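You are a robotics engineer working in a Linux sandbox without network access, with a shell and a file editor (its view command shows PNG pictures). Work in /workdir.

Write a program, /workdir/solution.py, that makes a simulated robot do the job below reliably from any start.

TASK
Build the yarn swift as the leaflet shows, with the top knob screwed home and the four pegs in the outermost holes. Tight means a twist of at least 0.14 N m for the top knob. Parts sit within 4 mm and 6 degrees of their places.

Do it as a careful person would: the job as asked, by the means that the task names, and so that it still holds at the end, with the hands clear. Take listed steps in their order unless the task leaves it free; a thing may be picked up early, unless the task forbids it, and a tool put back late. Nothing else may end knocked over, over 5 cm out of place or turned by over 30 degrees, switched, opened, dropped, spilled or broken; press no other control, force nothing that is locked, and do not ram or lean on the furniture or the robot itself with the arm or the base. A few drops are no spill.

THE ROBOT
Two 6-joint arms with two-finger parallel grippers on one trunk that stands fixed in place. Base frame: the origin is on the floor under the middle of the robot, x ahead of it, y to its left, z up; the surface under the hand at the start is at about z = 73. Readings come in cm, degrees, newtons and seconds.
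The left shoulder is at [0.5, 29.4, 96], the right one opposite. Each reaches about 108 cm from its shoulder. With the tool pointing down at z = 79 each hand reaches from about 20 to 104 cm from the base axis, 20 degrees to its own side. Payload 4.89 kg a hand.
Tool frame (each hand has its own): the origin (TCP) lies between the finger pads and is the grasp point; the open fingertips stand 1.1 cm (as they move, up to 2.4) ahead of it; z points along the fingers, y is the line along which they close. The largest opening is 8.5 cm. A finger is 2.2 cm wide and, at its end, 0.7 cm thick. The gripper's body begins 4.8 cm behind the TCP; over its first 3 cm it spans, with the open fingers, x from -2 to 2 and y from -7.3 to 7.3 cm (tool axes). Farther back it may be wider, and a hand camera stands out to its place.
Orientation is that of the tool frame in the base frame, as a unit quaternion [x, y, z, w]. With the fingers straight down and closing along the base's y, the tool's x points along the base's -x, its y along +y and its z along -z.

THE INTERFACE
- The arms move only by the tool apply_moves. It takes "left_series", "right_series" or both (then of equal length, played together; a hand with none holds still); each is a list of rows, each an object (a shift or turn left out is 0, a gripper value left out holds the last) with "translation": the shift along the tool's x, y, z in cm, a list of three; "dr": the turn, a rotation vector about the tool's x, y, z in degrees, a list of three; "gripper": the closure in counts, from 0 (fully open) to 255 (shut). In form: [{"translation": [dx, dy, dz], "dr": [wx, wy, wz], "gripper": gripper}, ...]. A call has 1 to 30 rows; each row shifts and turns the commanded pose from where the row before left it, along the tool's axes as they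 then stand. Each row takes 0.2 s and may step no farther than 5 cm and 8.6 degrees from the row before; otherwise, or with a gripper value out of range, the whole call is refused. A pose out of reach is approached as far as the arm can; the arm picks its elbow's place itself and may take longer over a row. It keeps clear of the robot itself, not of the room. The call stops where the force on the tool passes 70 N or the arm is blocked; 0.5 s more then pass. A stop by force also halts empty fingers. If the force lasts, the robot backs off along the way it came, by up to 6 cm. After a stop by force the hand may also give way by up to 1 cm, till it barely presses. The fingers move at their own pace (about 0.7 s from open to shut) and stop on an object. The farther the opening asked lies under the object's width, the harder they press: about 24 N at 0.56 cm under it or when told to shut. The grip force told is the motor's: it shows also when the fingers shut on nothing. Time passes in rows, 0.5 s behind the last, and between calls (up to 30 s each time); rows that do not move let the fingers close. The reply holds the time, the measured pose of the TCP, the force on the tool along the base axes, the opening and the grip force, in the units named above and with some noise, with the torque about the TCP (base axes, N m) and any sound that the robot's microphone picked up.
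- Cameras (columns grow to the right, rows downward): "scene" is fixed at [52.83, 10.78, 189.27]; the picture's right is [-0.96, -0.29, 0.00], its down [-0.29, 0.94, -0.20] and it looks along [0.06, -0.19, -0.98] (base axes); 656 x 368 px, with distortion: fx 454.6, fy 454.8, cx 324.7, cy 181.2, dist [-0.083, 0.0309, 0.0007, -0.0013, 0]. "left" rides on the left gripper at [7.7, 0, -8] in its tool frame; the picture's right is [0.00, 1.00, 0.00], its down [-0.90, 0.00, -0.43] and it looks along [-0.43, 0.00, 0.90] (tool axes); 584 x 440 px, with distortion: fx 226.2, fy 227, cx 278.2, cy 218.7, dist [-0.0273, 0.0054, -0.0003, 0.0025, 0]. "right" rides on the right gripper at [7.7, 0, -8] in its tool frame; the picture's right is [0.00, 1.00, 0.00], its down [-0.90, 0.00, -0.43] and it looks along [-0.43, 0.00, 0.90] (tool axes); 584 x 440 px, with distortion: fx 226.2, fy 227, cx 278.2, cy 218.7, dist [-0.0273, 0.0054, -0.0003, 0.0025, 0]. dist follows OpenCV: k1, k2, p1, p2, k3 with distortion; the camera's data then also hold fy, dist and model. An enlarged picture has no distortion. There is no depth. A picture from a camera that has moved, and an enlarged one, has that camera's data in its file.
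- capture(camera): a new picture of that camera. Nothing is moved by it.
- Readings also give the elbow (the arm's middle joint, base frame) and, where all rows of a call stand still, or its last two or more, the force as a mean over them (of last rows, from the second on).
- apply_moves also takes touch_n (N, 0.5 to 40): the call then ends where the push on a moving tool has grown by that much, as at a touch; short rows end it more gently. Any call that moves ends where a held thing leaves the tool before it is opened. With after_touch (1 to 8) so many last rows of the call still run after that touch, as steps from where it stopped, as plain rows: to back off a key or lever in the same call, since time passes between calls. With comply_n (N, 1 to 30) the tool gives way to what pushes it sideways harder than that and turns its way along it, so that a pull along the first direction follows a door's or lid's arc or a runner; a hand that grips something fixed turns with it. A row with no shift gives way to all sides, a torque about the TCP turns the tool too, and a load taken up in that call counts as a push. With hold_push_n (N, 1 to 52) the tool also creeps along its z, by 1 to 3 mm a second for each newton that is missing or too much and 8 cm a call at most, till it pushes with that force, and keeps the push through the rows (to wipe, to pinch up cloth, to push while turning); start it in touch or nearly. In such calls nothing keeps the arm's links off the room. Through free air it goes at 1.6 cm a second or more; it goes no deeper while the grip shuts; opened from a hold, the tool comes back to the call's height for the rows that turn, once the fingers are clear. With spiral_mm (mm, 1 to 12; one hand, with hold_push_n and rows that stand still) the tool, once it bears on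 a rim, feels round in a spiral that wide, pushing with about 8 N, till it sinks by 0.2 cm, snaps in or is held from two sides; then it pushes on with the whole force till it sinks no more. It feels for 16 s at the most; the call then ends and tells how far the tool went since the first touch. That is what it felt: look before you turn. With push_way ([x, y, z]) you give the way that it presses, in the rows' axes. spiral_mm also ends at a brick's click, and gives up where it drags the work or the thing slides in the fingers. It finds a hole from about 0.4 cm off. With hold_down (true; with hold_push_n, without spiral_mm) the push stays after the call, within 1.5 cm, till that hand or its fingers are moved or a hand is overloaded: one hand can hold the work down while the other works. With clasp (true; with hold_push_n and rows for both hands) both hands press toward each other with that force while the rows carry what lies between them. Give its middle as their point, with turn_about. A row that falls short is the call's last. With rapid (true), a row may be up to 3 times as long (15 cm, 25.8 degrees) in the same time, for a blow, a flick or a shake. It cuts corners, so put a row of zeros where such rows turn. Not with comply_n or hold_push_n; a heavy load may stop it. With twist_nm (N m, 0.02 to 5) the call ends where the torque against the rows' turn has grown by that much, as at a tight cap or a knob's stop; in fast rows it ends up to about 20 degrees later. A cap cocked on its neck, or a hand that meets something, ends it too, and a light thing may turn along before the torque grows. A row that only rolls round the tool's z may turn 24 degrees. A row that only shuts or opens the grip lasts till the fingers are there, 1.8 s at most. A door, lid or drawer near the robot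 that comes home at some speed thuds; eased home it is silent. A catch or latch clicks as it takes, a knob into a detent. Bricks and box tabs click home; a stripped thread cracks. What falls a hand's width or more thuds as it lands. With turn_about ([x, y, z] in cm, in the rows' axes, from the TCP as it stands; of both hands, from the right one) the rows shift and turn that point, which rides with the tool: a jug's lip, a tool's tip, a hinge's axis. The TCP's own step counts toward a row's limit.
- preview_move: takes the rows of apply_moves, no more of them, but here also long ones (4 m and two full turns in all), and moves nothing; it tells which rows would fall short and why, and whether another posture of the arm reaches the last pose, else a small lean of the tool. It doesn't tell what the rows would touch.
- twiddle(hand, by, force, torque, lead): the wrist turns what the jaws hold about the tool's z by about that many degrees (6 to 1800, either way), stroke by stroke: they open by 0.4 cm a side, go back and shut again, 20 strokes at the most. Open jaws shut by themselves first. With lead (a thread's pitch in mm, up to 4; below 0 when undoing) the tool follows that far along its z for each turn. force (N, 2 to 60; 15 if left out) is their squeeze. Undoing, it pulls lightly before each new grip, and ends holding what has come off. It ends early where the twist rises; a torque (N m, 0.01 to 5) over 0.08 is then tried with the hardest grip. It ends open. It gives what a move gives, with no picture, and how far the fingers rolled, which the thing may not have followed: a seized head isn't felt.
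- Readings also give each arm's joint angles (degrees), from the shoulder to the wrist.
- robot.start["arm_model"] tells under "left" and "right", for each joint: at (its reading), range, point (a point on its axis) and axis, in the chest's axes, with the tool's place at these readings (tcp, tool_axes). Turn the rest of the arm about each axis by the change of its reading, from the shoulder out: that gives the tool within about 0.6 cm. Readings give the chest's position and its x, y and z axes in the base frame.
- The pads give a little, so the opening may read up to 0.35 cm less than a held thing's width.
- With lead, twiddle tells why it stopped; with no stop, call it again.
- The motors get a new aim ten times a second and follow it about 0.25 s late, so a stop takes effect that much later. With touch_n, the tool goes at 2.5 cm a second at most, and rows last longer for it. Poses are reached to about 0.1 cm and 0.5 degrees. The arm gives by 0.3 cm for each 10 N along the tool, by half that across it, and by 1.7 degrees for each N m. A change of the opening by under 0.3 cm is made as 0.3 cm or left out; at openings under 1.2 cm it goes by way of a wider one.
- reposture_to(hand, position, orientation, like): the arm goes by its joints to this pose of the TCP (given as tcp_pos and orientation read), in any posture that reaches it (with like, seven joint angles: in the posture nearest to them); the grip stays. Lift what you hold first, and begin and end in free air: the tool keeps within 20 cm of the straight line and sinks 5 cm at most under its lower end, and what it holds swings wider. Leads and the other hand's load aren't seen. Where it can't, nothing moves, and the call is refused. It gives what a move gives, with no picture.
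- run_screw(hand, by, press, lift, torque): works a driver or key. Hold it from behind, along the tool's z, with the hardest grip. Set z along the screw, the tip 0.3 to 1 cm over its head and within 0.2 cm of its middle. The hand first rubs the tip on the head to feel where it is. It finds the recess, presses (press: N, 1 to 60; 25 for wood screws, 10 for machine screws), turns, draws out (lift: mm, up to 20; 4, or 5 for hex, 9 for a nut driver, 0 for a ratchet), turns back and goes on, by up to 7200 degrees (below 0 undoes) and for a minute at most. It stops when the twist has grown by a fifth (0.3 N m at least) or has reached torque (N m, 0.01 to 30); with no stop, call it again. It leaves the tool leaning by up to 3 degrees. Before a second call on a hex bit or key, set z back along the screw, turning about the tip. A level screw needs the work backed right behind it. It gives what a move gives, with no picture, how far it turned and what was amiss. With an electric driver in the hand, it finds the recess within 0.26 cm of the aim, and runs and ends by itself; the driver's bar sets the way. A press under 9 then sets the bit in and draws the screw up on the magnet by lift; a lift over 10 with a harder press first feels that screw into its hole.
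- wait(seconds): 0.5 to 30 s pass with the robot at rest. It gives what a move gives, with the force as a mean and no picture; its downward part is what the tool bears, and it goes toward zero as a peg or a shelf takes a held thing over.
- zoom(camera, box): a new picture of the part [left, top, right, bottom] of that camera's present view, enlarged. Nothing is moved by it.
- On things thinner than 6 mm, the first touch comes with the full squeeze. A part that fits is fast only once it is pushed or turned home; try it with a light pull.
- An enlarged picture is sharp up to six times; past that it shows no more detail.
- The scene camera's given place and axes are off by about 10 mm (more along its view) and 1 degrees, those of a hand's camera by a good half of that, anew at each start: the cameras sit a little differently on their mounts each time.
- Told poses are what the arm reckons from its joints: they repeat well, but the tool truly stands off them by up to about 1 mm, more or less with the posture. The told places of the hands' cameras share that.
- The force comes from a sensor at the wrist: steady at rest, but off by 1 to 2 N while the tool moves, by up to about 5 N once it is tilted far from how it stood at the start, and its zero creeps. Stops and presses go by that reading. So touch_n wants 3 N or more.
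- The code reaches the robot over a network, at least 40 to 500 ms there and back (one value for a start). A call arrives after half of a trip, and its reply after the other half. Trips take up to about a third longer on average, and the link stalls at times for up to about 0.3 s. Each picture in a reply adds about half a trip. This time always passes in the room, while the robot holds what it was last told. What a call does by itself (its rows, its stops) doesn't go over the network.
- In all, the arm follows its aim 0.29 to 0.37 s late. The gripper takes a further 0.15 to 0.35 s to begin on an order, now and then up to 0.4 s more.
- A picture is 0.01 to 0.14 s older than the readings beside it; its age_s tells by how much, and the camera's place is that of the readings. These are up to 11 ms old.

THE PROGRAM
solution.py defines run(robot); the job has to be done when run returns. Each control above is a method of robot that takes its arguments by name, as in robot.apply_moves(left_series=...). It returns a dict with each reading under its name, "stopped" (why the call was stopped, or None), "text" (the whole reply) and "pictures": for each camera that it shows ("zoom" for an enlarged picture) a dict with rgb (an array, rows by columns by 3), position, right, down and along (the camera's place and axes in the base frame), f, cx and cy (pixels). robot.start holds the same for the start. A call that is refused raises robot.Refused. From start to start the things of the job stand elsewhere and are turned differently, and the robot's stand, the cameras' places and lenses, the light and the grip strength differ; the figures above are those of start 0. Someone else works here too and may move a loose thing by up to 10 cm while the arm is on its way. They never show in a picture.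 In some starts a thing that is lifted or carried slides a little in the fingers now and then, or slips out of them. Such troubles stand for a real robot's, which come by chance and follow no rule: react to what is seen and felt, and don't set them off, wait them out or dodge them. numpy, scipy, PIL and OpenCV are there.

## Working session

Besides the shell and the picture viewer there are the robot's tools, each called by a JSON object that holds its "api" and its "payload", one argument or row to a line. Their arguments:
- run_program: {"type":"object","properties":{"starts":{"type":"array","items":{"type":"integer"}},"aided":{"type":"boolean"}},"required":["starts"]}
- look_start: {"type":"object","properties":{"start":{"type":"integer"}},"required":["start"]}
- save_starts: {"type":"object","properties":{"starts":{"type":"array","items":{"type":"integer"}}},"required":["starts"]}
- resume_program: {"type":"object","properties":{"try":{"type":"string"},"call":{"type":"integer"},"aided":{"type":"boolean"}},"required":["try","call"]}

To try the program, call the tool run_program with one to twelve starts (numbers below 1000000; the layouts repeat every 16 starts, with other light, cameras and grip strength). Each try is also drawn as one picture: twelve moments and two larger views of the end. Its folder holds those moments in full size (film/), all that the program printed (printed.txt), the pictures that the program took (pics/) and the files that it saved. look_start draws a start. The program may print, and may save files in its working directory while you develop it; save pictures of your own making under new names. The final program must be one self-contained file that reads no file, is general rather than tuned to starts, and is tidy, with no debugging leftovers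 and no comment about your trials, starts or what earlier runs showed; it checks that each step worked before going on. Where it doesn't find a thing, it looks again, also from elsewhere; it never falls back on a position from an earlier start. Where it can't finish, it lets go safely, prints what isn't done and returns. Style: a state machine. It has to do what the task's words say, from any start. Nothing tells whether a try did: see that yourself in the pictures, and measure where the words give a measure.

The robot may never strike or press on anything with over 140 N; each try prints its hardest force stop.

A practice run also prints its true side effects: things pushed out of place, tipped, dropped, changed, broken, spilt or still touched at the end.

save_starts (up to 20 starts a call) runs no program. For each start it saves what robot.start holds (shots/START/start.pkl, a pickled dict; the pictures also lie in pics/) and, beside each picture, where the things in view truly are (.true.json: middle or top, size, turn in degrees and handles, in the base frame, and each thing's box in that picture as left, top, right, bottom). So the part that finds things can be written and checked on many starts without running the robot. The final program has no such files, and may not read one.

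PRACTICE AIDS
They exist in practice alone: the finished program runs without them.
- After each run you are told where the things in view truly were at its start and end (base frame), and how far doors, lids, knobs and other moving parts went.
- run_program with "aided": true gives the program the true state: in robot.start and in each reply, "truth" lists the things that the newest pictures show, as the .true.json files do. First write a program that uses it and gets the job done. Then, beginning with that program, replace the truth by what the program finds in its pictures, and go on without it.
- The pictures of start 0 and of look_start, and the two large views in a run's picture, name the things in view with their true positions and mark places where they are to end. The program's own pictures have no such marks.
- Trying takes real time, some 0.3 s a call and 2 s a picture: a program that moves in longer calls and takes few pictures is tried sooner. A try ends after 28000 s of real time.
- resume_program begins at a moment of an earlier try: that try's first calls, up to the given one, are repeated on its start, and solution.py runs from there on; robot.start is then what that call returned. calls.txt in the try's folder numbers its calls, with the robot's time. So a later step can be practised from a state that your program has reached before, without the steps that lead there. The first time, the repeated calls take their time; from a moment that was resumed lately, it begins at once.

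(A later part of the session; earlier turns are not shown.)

View /workdir/dev/m.png

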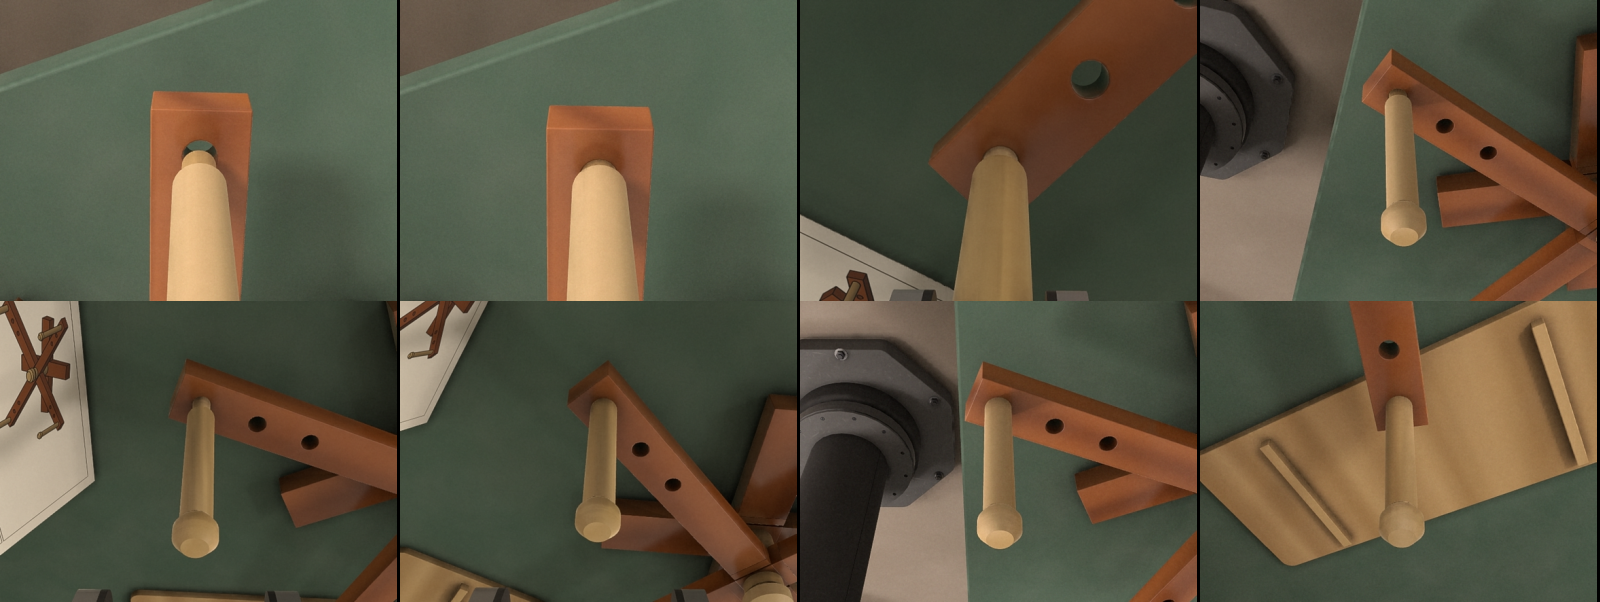

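```bash
cd /workdir && wc -l src/*.py && cat src/a_head.py src/b_shapes.py
```

```text
  105 src/a_head.py
  263 src/b_shapes.py
  302 src/c_vision.py
  170 src/d_hand.py
  335 src/e_plan.py
  293 src/f_look.py
  364 src/g_build.py
 1832 total
"""Builds a yarn swift from its parts, in the order of its leaflet.

Every part is found by fitting the edges of its shape to enlarged pictures, is
measured again in the fingers, and is checked in its place before the next one.
Lengths are in cm, angles in degrees, and poses are 4 x 4 matrices.
"""
from collections import Counter
from contextlib import suppress
from copy import copy
from dataclasses import dataclass, field
from enum import Enum
from functools import cached_property, lru_cache
from itertools import permutations, product

import cv2
import numpy as np
from scipy.spatial import KDTree
from scipy.spatial.transform import Rotation

TABLE = 73.0
UP = np.array([0.0, 0.0, 1.0])


class Setback(Exception):
    """A step went wrong in a way that a new attempt may put right."""


# ---------------------------------------------------------------- geometry

inv = np.linalg.inv
norm = np.linalg.norm


def unit(v):
    return v / np.maximum(norm(v, axis=-1, keepdims=True), 1e-9)


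def wrap(angle, period=360.0):
    return (angle + period / 2) % period - period / 2


def lattice(*axes):
    return np.stack(np.meshgrid(*axes, indexing="ij"), -1).reshape(-1, len(axes)).astype(float)


def frame(position=(0, 0, 0), axes=np.eye(3)):
    """A pose, or a stack of poses from a stack of positions or of axes."""
    stack = np.broadcast_shapes(np.shape(position)[:-1], np.shape(axes)[:-2])
    pose = np.tile(np.eye(4), (*stack, 1, 1))
    pose[..., :3, :3], pose[..., :3, 3] = axes, position
    return pose


def shift(x=0.0, y=0.0, z=0.0):
    return frame((x, y, z))


def turn(axis, angle):
    return frame(axes=Rotation.from_euler(axis, angle, degrees=True).as_matrix())


def apply(pose, points):
    """Points moved by a pose, or by each of a stack of poses."""
    points = np.asarray(points, float)
    offset = pose[..., None, :3, 3] if points.ndim > 1 else pose[..., :3, 3]
    return points @ np.swapaxes(pose[..., :3, :3], -1, -2) + offset


def bearing(vector):
    return np.degrees(np.arctan2(vector[..., 1], vector[..., 0]))


def heading(pose):
    return bearing(pose[..., :3, 0])


def lean(pose):
    """The angle between a pose's z axis and the vertical."""
    return np.degrees(np.arccos(np.clip(pose[..., 2, 2], -1, 1)))


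def level(position, yaw):
    return frame(position) @ turn("z", yaw)


def levelled(pose):
    return level(pose[:3, 3], heading(pose))


def gap(a, b):
    return norm(a[:3, 3] - b[:3, 3])


def tool_pose(position, yaw, pitch=0.0, roll=0.0):
    """Fingers down, camera side toward yaw; pitch swings the fingertips to that side."""
    angles = np.stack(np.broadcast_arrays(yaw, 180 + roll, pitch), -1)
    return frame(position, Rotation.from_euler("ZXY", angles, degrees=True).as_matrix())


def tool_angles(pose):
    flipped = Rotation.from_matrix(pose[:3, :3] * [1, -1, -1])
    yaw, roll, pitch = flipped.as_euler("ZXY", degrees=True)
    return np.array([yaw, -pitch, roll])


# ---------------------------------------------------------------- shapes

CONVEX, CONCAVE, ROUNDED = range(3)


class Edges:
    """Points on a shape's edges, each with its direction and its two faces' normals."""

    def __init__(self, rows):
        self.point, self.way, self.face_a, self.face_b, self.kind = map(np.array, zip(*rows))

    def facing(self, eyes):
        """Which points show as an edge from each eye, given in the shape's frame."""
        a, b = (eyes @ face.T > (face * self.point).sum(1) for face in (self.face_a, self.face_b))
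        return np.where(self.kind == ROUNDED, a ^ b, np.where(self.kind == CONVEX, a | b, a & b))


def line(start, end, face_a, face_b, kind, step):
    start, end = np.array(start, float), np.array(end, float)
    count = int(np.ceil(norm(end - start) / step))
    return [(start + (end - start) * (k + 0.5) / count, unit(end - start), face_a, face_b, kind)
            for k in range(count)]


def ring(centre, radius, face_a, face_b, kind, step):
    """A level circle; its faces' normals are given as (outward, upward)."""
    rows = []
    for angle in np.linspace(0, 2 * np.pi, int(max(8, 2 * np.pi * radius / step)), endpoint=False):
        out = np.array([np.cos(angle), np.sin(angle), 0.0])
        rows.append((centre + radius * out, np.cross(UP, out),
                     face_a[0] * out + face_a[1] * UP, face_b[0] * out + face_b[1] * UP, kind))
    return rows


def corners(profile):
    """A counter-clockwise outline as (corner, next, normal before, normal after, kind)."""
    profile = np.array(profile, float)
    ways = unit(np.roll(profile, -1, 0) - profile)
    normals = ways[:, ::-1] * [1, -1]
    for k, corner in enumerate(profile):
        kind = CONVEX if ways[k] @ normals[k - 1] < 0 else CONCAVE
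        yield corner, profile[(k + 1) % len(profile)], normals[k - 1], normals[k], kind


def box_distance(points, centre, half):
    x, y, z = (np.abs(points[..., k] - centre[k]) - half[k] for k in range(3))
    outside = np.sqrt(np.maximum(x, 0) ** 2 + np.maximum(y, 0) ** 2 + np.maximum(z, 0) ** 2)
    return outside + np.minimum(np.maximum(x, np.maximum(y, z)), 0)


class Shape:
    """A thing's form. A part's origin is the middle of its underside, as it lies in the swift.

    distance(points) is roughly the distance from it, below zero inside it, and
    hull holds points on it that stand for it when it is tested against others,
    which are to keep its berth. probes are points that show in its colour, step
    spaces its edge points, and blur is the slack with which it is first sought.
    The fingers take it at the height waist, with their tips depth beyond that.
    """

    berth = 0.0

    @cached_property
    def fine(self):
        return Edges(self.edge_rows(self.step))

    @cached_property
    def coarse(self):
        return Edges(self.edge_rows(3 * self.step))

    @cached_property
    def extent(self):
        return norm(self.hull, axis=1).max()


class Lathe(Shape):
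    """A turned part, given by its (radius, height) outline; soft corners show no line."""

    blur = 0.25

    def __init__(self, colour, profile, grip=(0, 0), soft=(), step=0.12):
        self.colour, self.profile, self.soft, self.step = colour, profile, soft, step
        self.waist, self.depth = grip
        self.radius, self.height = np.max(profile, 0)
        self.width = 2 * self.radius
        self.wall = np.array(profile[1:-1] if profile[0][0] == 0 else profile[1:-2], float)
        self.hull = self.rings(np.union1d(self.wall[:, 1], np.arange(0, self.height)), 1.0, 8)
        self.probes = self.rings(self.height * np.array([0.3, 0.6, 0.9]), 0.6, 3)

    def rings(self, heights, share, count):
        radii = share * np.interp(heights, self.wall[:, 1], self.wall[:, 0])
        return np.array([(r * np.cos(a), r * np.sin(a), z) for r, z in zip(radii, heights)
                         for a in np.linspace(0, 2 * np.pi, count, endpoint=False)])

    def edge_rows(self, step):
        rows = []
        sector = np.pi / int(np.clip(3.0 / step, 10, 24))
        for k, (corner, following, before, after, kind) in enumerate(corners(self.profile)):
            if corner[0] > 0:
                kind = ROUNDED if k in self.soft else kind
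                rows += ring(corner[1] * UP, corner[0], before, after, kind, step)
            if after[0] > 0.3:
                for angle in np.arange(0, 2 * np.pi - sector / 2, sector):
                    out, left, right = (np.array([np.cos(a), np.sin(a), 0.0]) for a in
                                        (angle, angle - sector / 2, angle + sector / 2))
                    rows += line(corner[0] * out + corner[1] * UP,
                                 following[0] * out + following[1] * UP,
                                 after[0] * left + after[1] * UP,
                                 after[0] * right + after[1] * UP, ROUNDED, step)
        return rows

    def distance(self, points):
        radius, z = np.hypot(points[..., 0], points[..., 1]), points[..., 2]
        outside = radius - np.interp(z, self.wall[:, 1], self.wall[:, 0])
        return np.maximum(outside, np.abs(z - self.height / 2) - self.height / 2)


class Bar(Shape):
    """A bar along x with holes and a lap notch in its top (notch = 1) or underside (-1)."""

    colour, step, blur, depth = "red", 0.3, 0.5, 1.1

    def __init__(self, size, notch, holes=(), post=None):
        self.notch, self.holes, self.post = notch, holes, post
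        self.length, self.width, self.height = size
        self.radius, self.waist = self.length / 2, self.height - 0.5
        self.hull = lattice(np.linspace(-self.radius, self.radius, int(self.length / 1.5)),
                            (-self.width / 2, self.width / 2), (0, self.height))
        if post:
            self.hull = np.vstack([self.hull, post.hull[::4]])
        self.probes = lattice(np.linspace(-0.85, 0.85, 12) * self.radius, [0], [self.height / 2])

    def edge_rows(self, step):
        end, side, top = self.radius, self.width / 2, self.height
        wall = [(side + NOTCH_PLAY + NOTCH_BEVEL, top), (side + NOTCH_PLAY, top - NOTCH_BEVEL),
                (side + NOTCH_PLAY, top / 2)]
        outline = [(-end, 0), (end, 0), (end, top), *wall, *[(-x, z) for x, z in wall[::-1]],
                   (-end, top)]
        if self.notch < 0:
            outline = [(x, top - z) for x, z in outline[::-1]]
        rows = []
        for (x, z), (x2, z2), before, after, kind in corners(outline):
            before, after = (np.array([n[0], 0, n[1]]) for n in (before, after))
            rows += line((x, -side, z), (x, side, z), before, after, kind, step * 0.6)
            for y in (-side, side):
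                rows += line((x, y, z), (x2, y, z2), after, np.array([0, y / side, 0]), CONVEX, step)
        for x, radius in self.holes:
            upper = top / 2 if x == 0 and self.notch > 0 else top
            lower = top / 2 if x == 0 and self.notch < 0 else 0
            rows += ring(np.array([x, 0, upper]), radius, (0, 1), (0, 1), CONVEX, step / 3)
            rows += ring(np.array([x, 0, lower]), radius, (0, -1), (0, -1), CONVEX, step / 3)
        return rows + (self.post.edge_rows(step / 2) if self.post else [])

    def distance(self, points):
        half = np.array([self.length, self.width, self.height]) / 2
        notch = box_distance(points, (1 + self.notch) * half * UP,
                             (half[1] + NOTCH_BEVEL, 2 * half[1], half[2]))
        distance = np.maximum(box_distance(points, half * UP, half), -notch)
        return np.minimum(distance, self.post.distance(points)) if self.post else distance


class Boxes(Shape):
    """Boxes, each (x from, x to, y from, y to, z from, z to), and their mirror images in y."""

    def __init__(self, boxes, spacing=2.5, berth=0.0):
        self.berth = berth
        spans = np.array(boxes, float).reshape(-1, 3, 2)
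        self.centres, self.halves = spans.mean(2), np.ptp(spans, axis=2) / 2
        points = np.vstack([lattice(*[np.linspace(low, high, int((high - low) / spacing) + 2)
                                      for low, high in box]) for box in spans])
        self.hull = np.unique(np.vstack([points, points * [1, -1, 1]]), axis=0)

    def distance(self, points):
        folded = points.copy()
        folded[..., 1] = np.abs(folded[..., 1])
        return np.min([box_distance(folded, *box) for box in zip(self.centres, self.halves)], 0)


class Leaflet(Shape):
    """A sheet that leans back toward y on its stand; the origin is the middle of its lower edge."""

    step, berth = 0.8, 3.0
    radius, height, run, stand = 21.0, 26.5, 13.5, 19.5

    def __init__(self):
        self.rise = np.array([0, self.run, self.height])
        self.face = unit(np.array([0, -self.height, self.run]))
        self.hull = self.sheet(np.linspace(-1, 1, 22), np.linspace(0, 1, 12))
        self.margin = self.sheet(np.linspace(-0.95, 0.95, 9), [0.04])
        self.print = self.sheet(np.linspace(-0.9, 0.9, 10), (0.15, 0.3, 0.45, 0.6))
        self.surround = np.vstack([lattice(np.linspace(-20, 20, 7), [-1.5], [0]),
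                                   lattice((-23, 23), (1, 4), [0])])

    def sheet(self, across, up):
        return np.array([(x * self.radius, 0, 0) + t * self.rise for x, t in product(across, up)])

    def edge_rows(self, step):
        outline = self.sheet((-1, 1), (0, 1))[[0, 1, 3, 2]]
        return [row for start, end in zip(outline, np.roll(outline, 1, 0))
                for row in line(start, end, self.face, self.face, CONVEX, step)]

    def distance(self, points):
        half = np.array([self.radius, self.stand / 2, self.height / 2])
        return np.maximum(box_distance(points, half * [0, 1, 1], half), points @ self.face)


NOTCH_PLAY, NOTCH_BEVEL = 0.04, 0.155
AXLE_TOP, PEG_CIRCLE, TENON = 7.6, 19.5, 1.6
AXLE = Lathe("steel", [(0, 1.1), (0.4, 1.1), (0.4, 6.6), (0.3, 6.7), (0.3, 7.5), (0.22, AXLE_TOP),
                       (0, AXLE_TOP)], soft=(1, 3, 4))
ARM_HOLES = [(0, 0.45)] + [(s * x, 0.54) for s in (-1, 1) for x in (12.5, 16.0, PEG_CIRCLE)]
FOOT = Bar((25, 4, 2.2), notch=1, post=AXLE)
CROSS = Bar((25, 4, 2.2), notch=-1, holes=[(0, 0.45)])
LOWER_ARM = Bar((42, 3, 1.8), notch=1, holes=ARM_HOLES)
UPPER_ARM = Bar((42, 3, 1.8), notch=-1, holes=ARM_HOLES)
ARMS = (LOWER_ARM, UPPER_ARM)
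SPACER = Lathe("pale", [(0.45, 0), (1.7, 0), (1.7, 2.2), (0.57, 2.2), (0.45, 2.1)], (1.4, 0.9))
WASHER = Lathe("brass", [(0.43, 0), (1.57, 0), (1.57, 0.4), (0.55, 0.4), (0.43, 0.3)], (0.2, 0.32))
KNOB = Lathe("pale", [(0, 0), (1.5, 0), (1.5, 1.0), (1.8, 1.4), (1.8, 2.4), (1.3, 2.9), (0, 2.9)],
             (1.9, 0.9))
PEG = Lathe("pale", [(0, 0), (0.5, 0), (0.5, TENON), (0.75, TENON + 0.01), (0.75, 10.29), (1.0, 10.3),
                     (1.0, 10.9), (0.6, 11.5), (0, 11.5)], (10.6, 1.6), soft=(6,), step=0.16)
COLLAR = Lathe("pale", [(0, 0), (1.05, 0), (1.05, TENON), (0, TENON)])
SWEEP = Lathe(None, [(0, 4), (7.5, 4), (7.5, 9), (10.5, 10), (10.5, 18), (0, 18)])
LEAFLET = Leaflet()
WALL = Boxes([(0, 40, 0, 300, -100, 200)], spacing=1000, berth=3.0)


def fingertip(opening):
    """How far the fingertips stand ahead of the TCP."""
    return np.sqrt(5.7 ** 2 - (opening / 2 - 0.5) ** 2) - 3.27


@lru_cache
def gripper(opening):
    """The fingers, and the rest of the gripper with its camera, in the tool's frame."""
    side, tip = opening / 2, fingertip(opening)
    fingers = Boxes([(-1.1, 1.1, side, side + 0.7, tip - 3.75, tip),
                     (-0.75, 0.75, side, side + 1.3, tip - 3.75, tip - 0.6)], spacing=1.2)
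    body = Boxes([(-1.6, 1.6, side + 0.1, side + 3.2, tip - 5.6, tip - 3.75),
                  (-1.9, 1.9, side, max(side + 3.2, 6.7), -9.5, tip - 5.6),
                  (-1.9, 1.9, 0, 4, -10, -4.8), (-3.8, 3.8, 0, 3.8, -20, -10),
                  (-5.9, -3, 0, 2, -12.2, -8.3), (6, 10, 0, 1.6, -12, -8.3)])
    return fingers, body


def separation(shape, poses, things):
    """For each of a shape's poses, its least distance from the things, up to a few cm."""
    least = np.full(len(poses), 5.0)
    for other, pose in things:
        local = inv(pose) @ poses
        near = other.distance(local[:, :3, 3]) < shape.extent + other.berth + 5
        if near.any():
            distance = np.minimum(other.distance(apply(local[near], shape.hull)).min(1),
                                  shape.distance(apply(inv(local[near]), other.hull)).min(1))
            least[near] = np.minimum(least[near], distance - other.berth)
    return least


def lowest(shape, poses):
    return apply(poses, shape.hull)[..., 2].min(-1)
```

```bash
cd /workdir && cat src/g_build.py
```

```text
# ---------------------------------------------------------------- the job

class State(Enum):
    SURVEY = "survey"
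    CHOOSE = "choose"
    SEARCH = "search"
    SITE = "site"
    PICK = "pick"
    SET_ASIDE = "set_aside"
    PLACE = "place"
    CHECK = "check"
    TIGHTEN = "tighten"
    PRESS = "press"
    RECOVER = "recover"
    FINISH = "finish"
    DONE = "done"


class Builder:
    """The state machine; each state is the method of its name and returns the next state."""

    PATIENCE = 8
    KNOB_TORQUE, THREAD_PITCH_MM = 0.2, 1.0

    def __init__(self, robot):
        self.bench = Bench(robot)
        self.foot = self.bench.foot
        self.part, self.hand = self.foot, None
        self.setbacks = Counter()
        self.stumbles = 0
        self.push = 13.0

    def run(self):
        state = State.SURVEY
        while state is not State.DONE:
            try:
                state = getattr(self, state.value)()
            except Setback as setback:
                print(f"Setback in {state.value}: {setback}.")
                self.setbacks[self.part] += 1
                self.stumbles += 1
                state = State.RECOVER if self.setbacks[self.part] < self.PATIENCE else State.FINISH

    def survey(self):
        bench = self.bench
        bench.take_overview()
        for hand in bench.hands:
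            hand.rise(max(hand.rest[2, 3] - hand.pose[2, 3], 0))
            hand.move(hand.rest, 4.0)
        bench.take_overview()
        bench.map_room()
        for hand in bench.hands:
            if not hand.calibrated:
                bench.calibrate(hand)
        bench.search()
        return State.CHOOSE

    def choose(self):
        """Goes on with the first step of the leaflet that isn't done."""
        for part in self.bench.parts:
            self.part = part
            if part.pose is None:
                return State.SEARCH
            if not part.placed:
                return State.SITE if part is self.foot else State.PLACE if part is self.held() else State.PICK
            if part.shape is KNOB and not part.fast:
                return State.TIGHTEN
            if part.shape is PEG and not part.fast and all(peg.placed for peg in self.pair()):
                return State.PRESS
        return State.FINISH

    def held(self):
        return self.hand and self.hand.part

    def pair(self):
        return [part for part in self.bench.parts if part.shape is PEG and part.base is self.part.base]

    def search(self):
        self.bench.search()
        if self.part.pose is None:
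            raise Setback(f"the {self.part.name} was not found")
        return State.CHOOSE

    def site(self):
        """Leaves the foot where it is if the swift has room there, else shifts it."""
        bench, foot = self.bench, self.foot
        hand = self.hand if self.held() else min(bench.hands, key=lambda each: each.span(foot.middle))
        bench.map_bare_table(hand)
        views = bench.look_at(hand, FOOT, foot.pose)
        bench.refit(foot, views)
        site = bench.best_site()
        if gap(site, foot.pose) > 1 or abs(wrap(heading(site) - heading(foot.pose))) > 2:
            if self.held():
                return State.SET_ASIDE
            grasp = bench.grasp(foot, site[None], [hand])
            if grasp.hand:
                self.hand = hand
                bench.take(grasp, views)
                start, end = hand.pose, site @ inv(hand.hold)
                hand.rise(0.3)
                hand.play(hand.rows(hand.path(hand.pose, shift(z=0.3) @ end, 0.5)), touch_n=10)
                hand.feel(frame((*hand.pose[:2, 3], start[2, 3] - 0.1), hand.pose[:3, :3]), 0.2)
                foot.pose = levelled(foot.pose)
                self.let_go(hand)
                bench.refit(foot, bench.look_at(hand, FOOT, foot.pose))
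        foot.placed = True
        print("The foot stands ready.")
        return State.CHOOSE

    def let_go(self, hand):
        opening = hand.part.shape.width + 1.4
        hand.release(opening)
        hand.rise(4.0, 1.0)

    def plan_pick(self, part):
        """A grasp that brings a part to its place or else to the table, and the state after it."""
        grasp = self.bench.grasp(part, part.goal() @ spins(part.shape), square=part.shape is KNOB)
        if grasp.hand:
            return grasp, State.PLACE
        grasp = self.bench.grasp(part, self.bench.resting_places(part))
        if grasp.hand:
            return grasp, State.SET_ASIDE
        raise Setback(f"no hand can take the {part.name}")

    def pick(self):
        bench, part = self.bench, self.part
        views = bench.look_at(self.plan_pick(part)[0].hand, part.shape, part.pose)
        bench.refit(part, views)
        grasp, state = self.plan_pick(part)
        self.hand = hand = grasp.hand
        bench.take(grasp, views)
        if part.shape is PEG and lean(part.pose) < 10 and part.pose[2, 3] < TABLE + 2:
            bench.fixtures.append((COLLAR, levelled(part.pose)))
        hand.rise(4.0, 0.7)
        bench.refit_hold(hand, bench.views_of_work(hand))
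        self.stumbles = 0
        return state

    def set_aside(self):
        """Puts the held part down on the bare table, to take it afresh from there."""
        bench, hand = self.bench, self.hand
        part, self.stumbles = hand.part, 0
        tool, _ = bench.placing(hand, part, squared(part.shape, hand.hold), bench.resting_places(part), hand.opening + 1.4)
        if tool is None:
            raise Setback(f"the {part.name} can't be put down as it is held")
        bench.go(hand, shift(z=3) @ tool)
        hand.feel(shift(z=-1) @ tool, 0.3)
        self.let_go(hand)
        return State.CHOOSE

    def align(self, height, tolerance):
        """Brings the held part to hang so many cm over where it enters its base."""
        bench, hand = self.bench, self.hand
        part = hand.part
        for _ in range(4):
            views = bench.views_of_work(hand)
            bench.refit_hold(hand, views)
            bench.refit(part.base, views)
            goal = shift(z=part.entry + height) @ spun_like(part.shape, part.goal(), part.pose)
            error = inv(goal) @ part.pose
            askew = max(lean(error), abs(heading(error)))
            if norm(error[:2, 3]) < tolerance and abs(error[2, 3]) < 0.4 and askew < 12 * tolerance:
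                break
            if error[2, 3] < -height:
                hand.rise(-error[2, 3])
            hand.move(goal @ inv(hand.hold), 1.0)

    def lower(self):
        """Slides the held part down the axle and tells whether it has gone as far as it should."""
        hand = self.hand
        part = hand.part
        seat = part.level_goal()[2, 3]
        bottom = shift(z=seat - 0.2 - part.pose[2, 3]) @ hand.pose
        allowed = {KNOB: 0.85, WASHER: 0.6}.get(part.shape, 0.3)
        for force in (5.0, 9.0, 14.0):
            hand.feel(bottom, 0.3, force)
            if part.pose[2, 3] - seat < allowed:
                return True
        return False

    def stick(self):
        """Starts the held peg in its hole and tells whether it sticks there.

        The arm rocks down under the push; it follows the peg back up only if that is in.
        """
        bench, hand = self.bench, self.hand
        peg = hand.part
        rim = shift(z=peg.level_goal()[2, 3] + TENON - peg.pose[2, 3]) @ hand.pose
        hand.feel(shift(z=-1.8) @ rim, 0.25, 3.5)
        hand.move(shift(z=0.25) @ rim, 0.4)
        views = bench.views_of_work(hand)
        bench.refit(peg.base, views)
        bench.refit_hold(hand, views)
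        tip = apply(inv(peg.base.pose @ peg.seat), peg.pose[:3, 3])
        if norm(tip[:2]) > 0.3 or tip[2] > TENON - 0.05:
            return False
        hand.move(shift(z=tip[2] - TENON) @ rim, 0.4)
        return True

    def place(self):
        bench, hand, part = self.bench, self.hand, self.part
        tool, _ = bench.placing(hand, part, hand.hold, part.goal() @ spins(part.shape), hand.opening + 1.4)
        if tool is None or (part.shape is KNOB and slant(tool) > 4):
            return State.SET_ASIDE
        bench.go(hand, shift(z=part.entry + 3) @ tool)
        self.align(3, 0.25)
        self.align(0.7, 0.07)
        if not (self.stick() if part.shape is PEG else self.lower()):
            hand.rise(part.goal()[2, 3] + part.entry + 3 - part.pose[2, 3], 0.7)
            raise Setback(f"the {part.name} did not go home")
        if part.shape is KNOB:
            self.twiddle(hand, 540)
            hand.rise(4.0, 1.0)
        else:
            self.let_go(hand)
        return State.CHECK

    def offset(self, hand, part):
        """Measures a part on the swift and returns its pose relative to its seat."""
        bench, shape = self.bench, part.shape
        point = part.goal()[:3, 3] + shape.height / 2 * UP
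        views = bench.look(hand, point, (20, 7.5), 27, (40, 40))
        bench.refit(part.base, views)
        things = bench.things(part)
        guesses = (part.pose, spun_like(shape, part.goal(), part.pose))
        if shape is PEG:
            guesses = [shift(z=height) @ guess for guess in guesses for height in (0, 0.5, 1.0)]
        result = best_fit(fit(shape, guess, views, things, reach=0.5) for guess in guesses)
        if result.quality < GOOD:
            part.lose()
            raise Setback(f"the {part.name} is not on the swift")
        part.pose = result.pose
        return inv(spun_like(shape, part.base.pose @ part.seat, part.pose)) @ part.pose

    def check(self):
        part = self.part
        offset = self.offset(self.hand, part)
        raised = {KNOB: 0.8, PEG: TENON}.get(part.shape, 0.25)
        if norm(offset[:2, 3]) > 0.3 or offset[2, 3] > raised or lean(offset) > 8:
            raise Setback(f"the {part.name} is not in its place")
        part.placed = True
        print(f"The {part.name} is on.")
        return State.CHOOSE

    def twiddle(self, hand, angle):
        """Screws the knob on and tells whether it has reached its torque. The hand ends open."""
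        hand.part = None
        reply = self.bench.link.call("twiddle", hand=hand.side, by=angle, force=15,
                                     torque=self.KNOB_TORQUE, lead=self.THREAD_PITCH_MM)
        return "rose to the torque" in (reply["stopped"] or "")

    def tighten(self):
        """Screws the knob home while the other hand keeps the feet from turning along."""
        bench, knob = self.bench, self.part
        grasp = bench.grasp(knob, square=True)
        if not grasp.hand:
            raise Setback("no hand reaches the knob")
        hand, helper = grasp.hand, bench.other(grasp.hand)
        steady = min((bench.grasp(bar, hands=[helper], offsets=[10.5], other_tool=grasp.tool, also=[(SWEEP, knob.pose)])
                      for bar in bench.parts[:2]), key=lambda each: each.cost)
        knob_views = bench.look_at(hand, KNOB, knob.pose)
        if steady.hand:
            bench.take(steady, bench.look_at(helper, steady.part.shape, steady.part.pose))
        bench.take(grasp, knob_views)
        tight = any(self.twiddle(hand, 720) for _ in range(5))
        hand.rise(4.0, 1.0)
        if steady.hand:
            bench.park(hand)
            self.let_go(helper)
        if self.offset(hand, knob)[2, 3] > 0.25 or not tight:
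            raise Setback("the knob is not home")
        knob.fast = True
        print("The knob is tight.")
        return State.CHOOSE

    def plan_press(self):
        """Grasps for the two pegs of an arm, one for each hand."""
        bench, plans = self.bench, []
        for hand, (peg, mate) in product(bench.hands, permutations(self.pair())):
            first = bench.grasp(peg, hands=[hand])
            if first.hand:
                plans.append((first, bench.grasp(mate, hands=[bench.other(hand)], other_tool=first.tool)))
        plans = [plan for plan in plans if plan[1].hand]
        if not plans:
            raise Setback("the hands can't reach both pegs")
        return min(plans, key=lambda plan: plan[0].cost + plan[1].cost)

    def shift_both(self, shifts):
        """Shifts both hands at once and returns the mean upward force on them."""
        hands = self.bench.hands
        series = {f"{hand.side}_series": [{"translation": (way @ hand.pose[:3, :3]).tolist()}, {}, {}, {}]
                  for hand, way in zip(hands, shifts)}
        if self.bench.link.call("apply_moves", **series)["stopped"]:
            raise Setback("the hands were stopped while pressing")
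        return np.mean([hand.reading("contact_force")[2] for hand in hands])

    def press(self):
        """Pushes an arm's two pegs home at once, so that each holds the arm against the other."""
        bench, ways = self.bench, {}
        views = {}
        for grasp in self.plan_press():
            peg = grasp.part
            views[peg] = bench.look(grasp.hand, peg.middle, (18, 8), 28)
            bench.refit(peg.base, views[peg])
            bench.refit(peg, views[peg])
        plan = self.plan_press()
        for grasp in plan:
            hand, peg = grasp.hand, grasp.part
            bench.take(grasp, views[peg])
            ways[hand] = apply(peg.level_goal(), PEG.waist * UP) - apply(peg.pose, PEG.waist * UP)
        rest = self.shift_both(np.zeros((2, 3)))
        force = 0.0
        for step in range(24):
            force = self.shift_both([ways[hand] / 5 if step < 5 else -0.2 * UP for hand in bench.hands]) - rest
            if force > self.push:
                break
        for _ in range(20):
            if force > 3:
                force = self.shift_both([0.2 * UP] * 2) - rest
        for grasp in plan:
            grasp.hand.release(grasp.opening)
        for grasp in plan:
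            grasp.hand.rise(5.0, 1.0)
        offsets = [self.offset(grasp.hand, grasp.part) for grasp in plan[::-1]]
        if any(offset[2, 3] > 0.3 or lean(offset) > 4.5 for offset in offsets):
            self.push = min(self.push + 8, 40)
            raise Setback("a peg is not home")
        for peg in self.pair():
            peg.fast = True
        print(f"Both pegs of the {self.part.base.name} are home.")
        return State.CHOOSE

    def recover(self):
        """Lets go of what stands on its own, lifts the hands clear, and goes on."""
        for hand in self.bench.hands:
            if hand.part and (hand.part.placed or hand.part is self.foot):
                self.let_go(hand)
        if not all(hand.calibrated for hand in self.bench.hands):
            return State.SURVEY
        if self.held() and self.held().shape is not PEG and self.stumbles > 2:
            return State.SET_ASIDE
        return State.CHOOSE

    def finish(self):
        """Leaves both hands empty and clear, and tells what is done."""
        for hand in self.bench.hands:
            with suppress(Setback):
                if hand.part and not hand.part.placed:
                    self.hand = hand
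                    self.set_aside()
            with suppress(Setback):
                if hand.part and not hand.part.placed:
                    hand.feel(shift(z=TABLE - lowest(hand.part.shape, hand.part.pose)) @ hand.pose)
                if hand.part:
                    self.let_go(hand)
                self.bench.park(hand)
        undone = [part.name for part in self.bench.parts
                  if not part.placed or (part.shape in (KNOB, PEG) and not part.fast)]
        print("Not done: " + ", ".join(undone) + "." if undone else "The yarn swift is built.")
        return State.DONE


def run(robot):
    Builder(robot).run()
```

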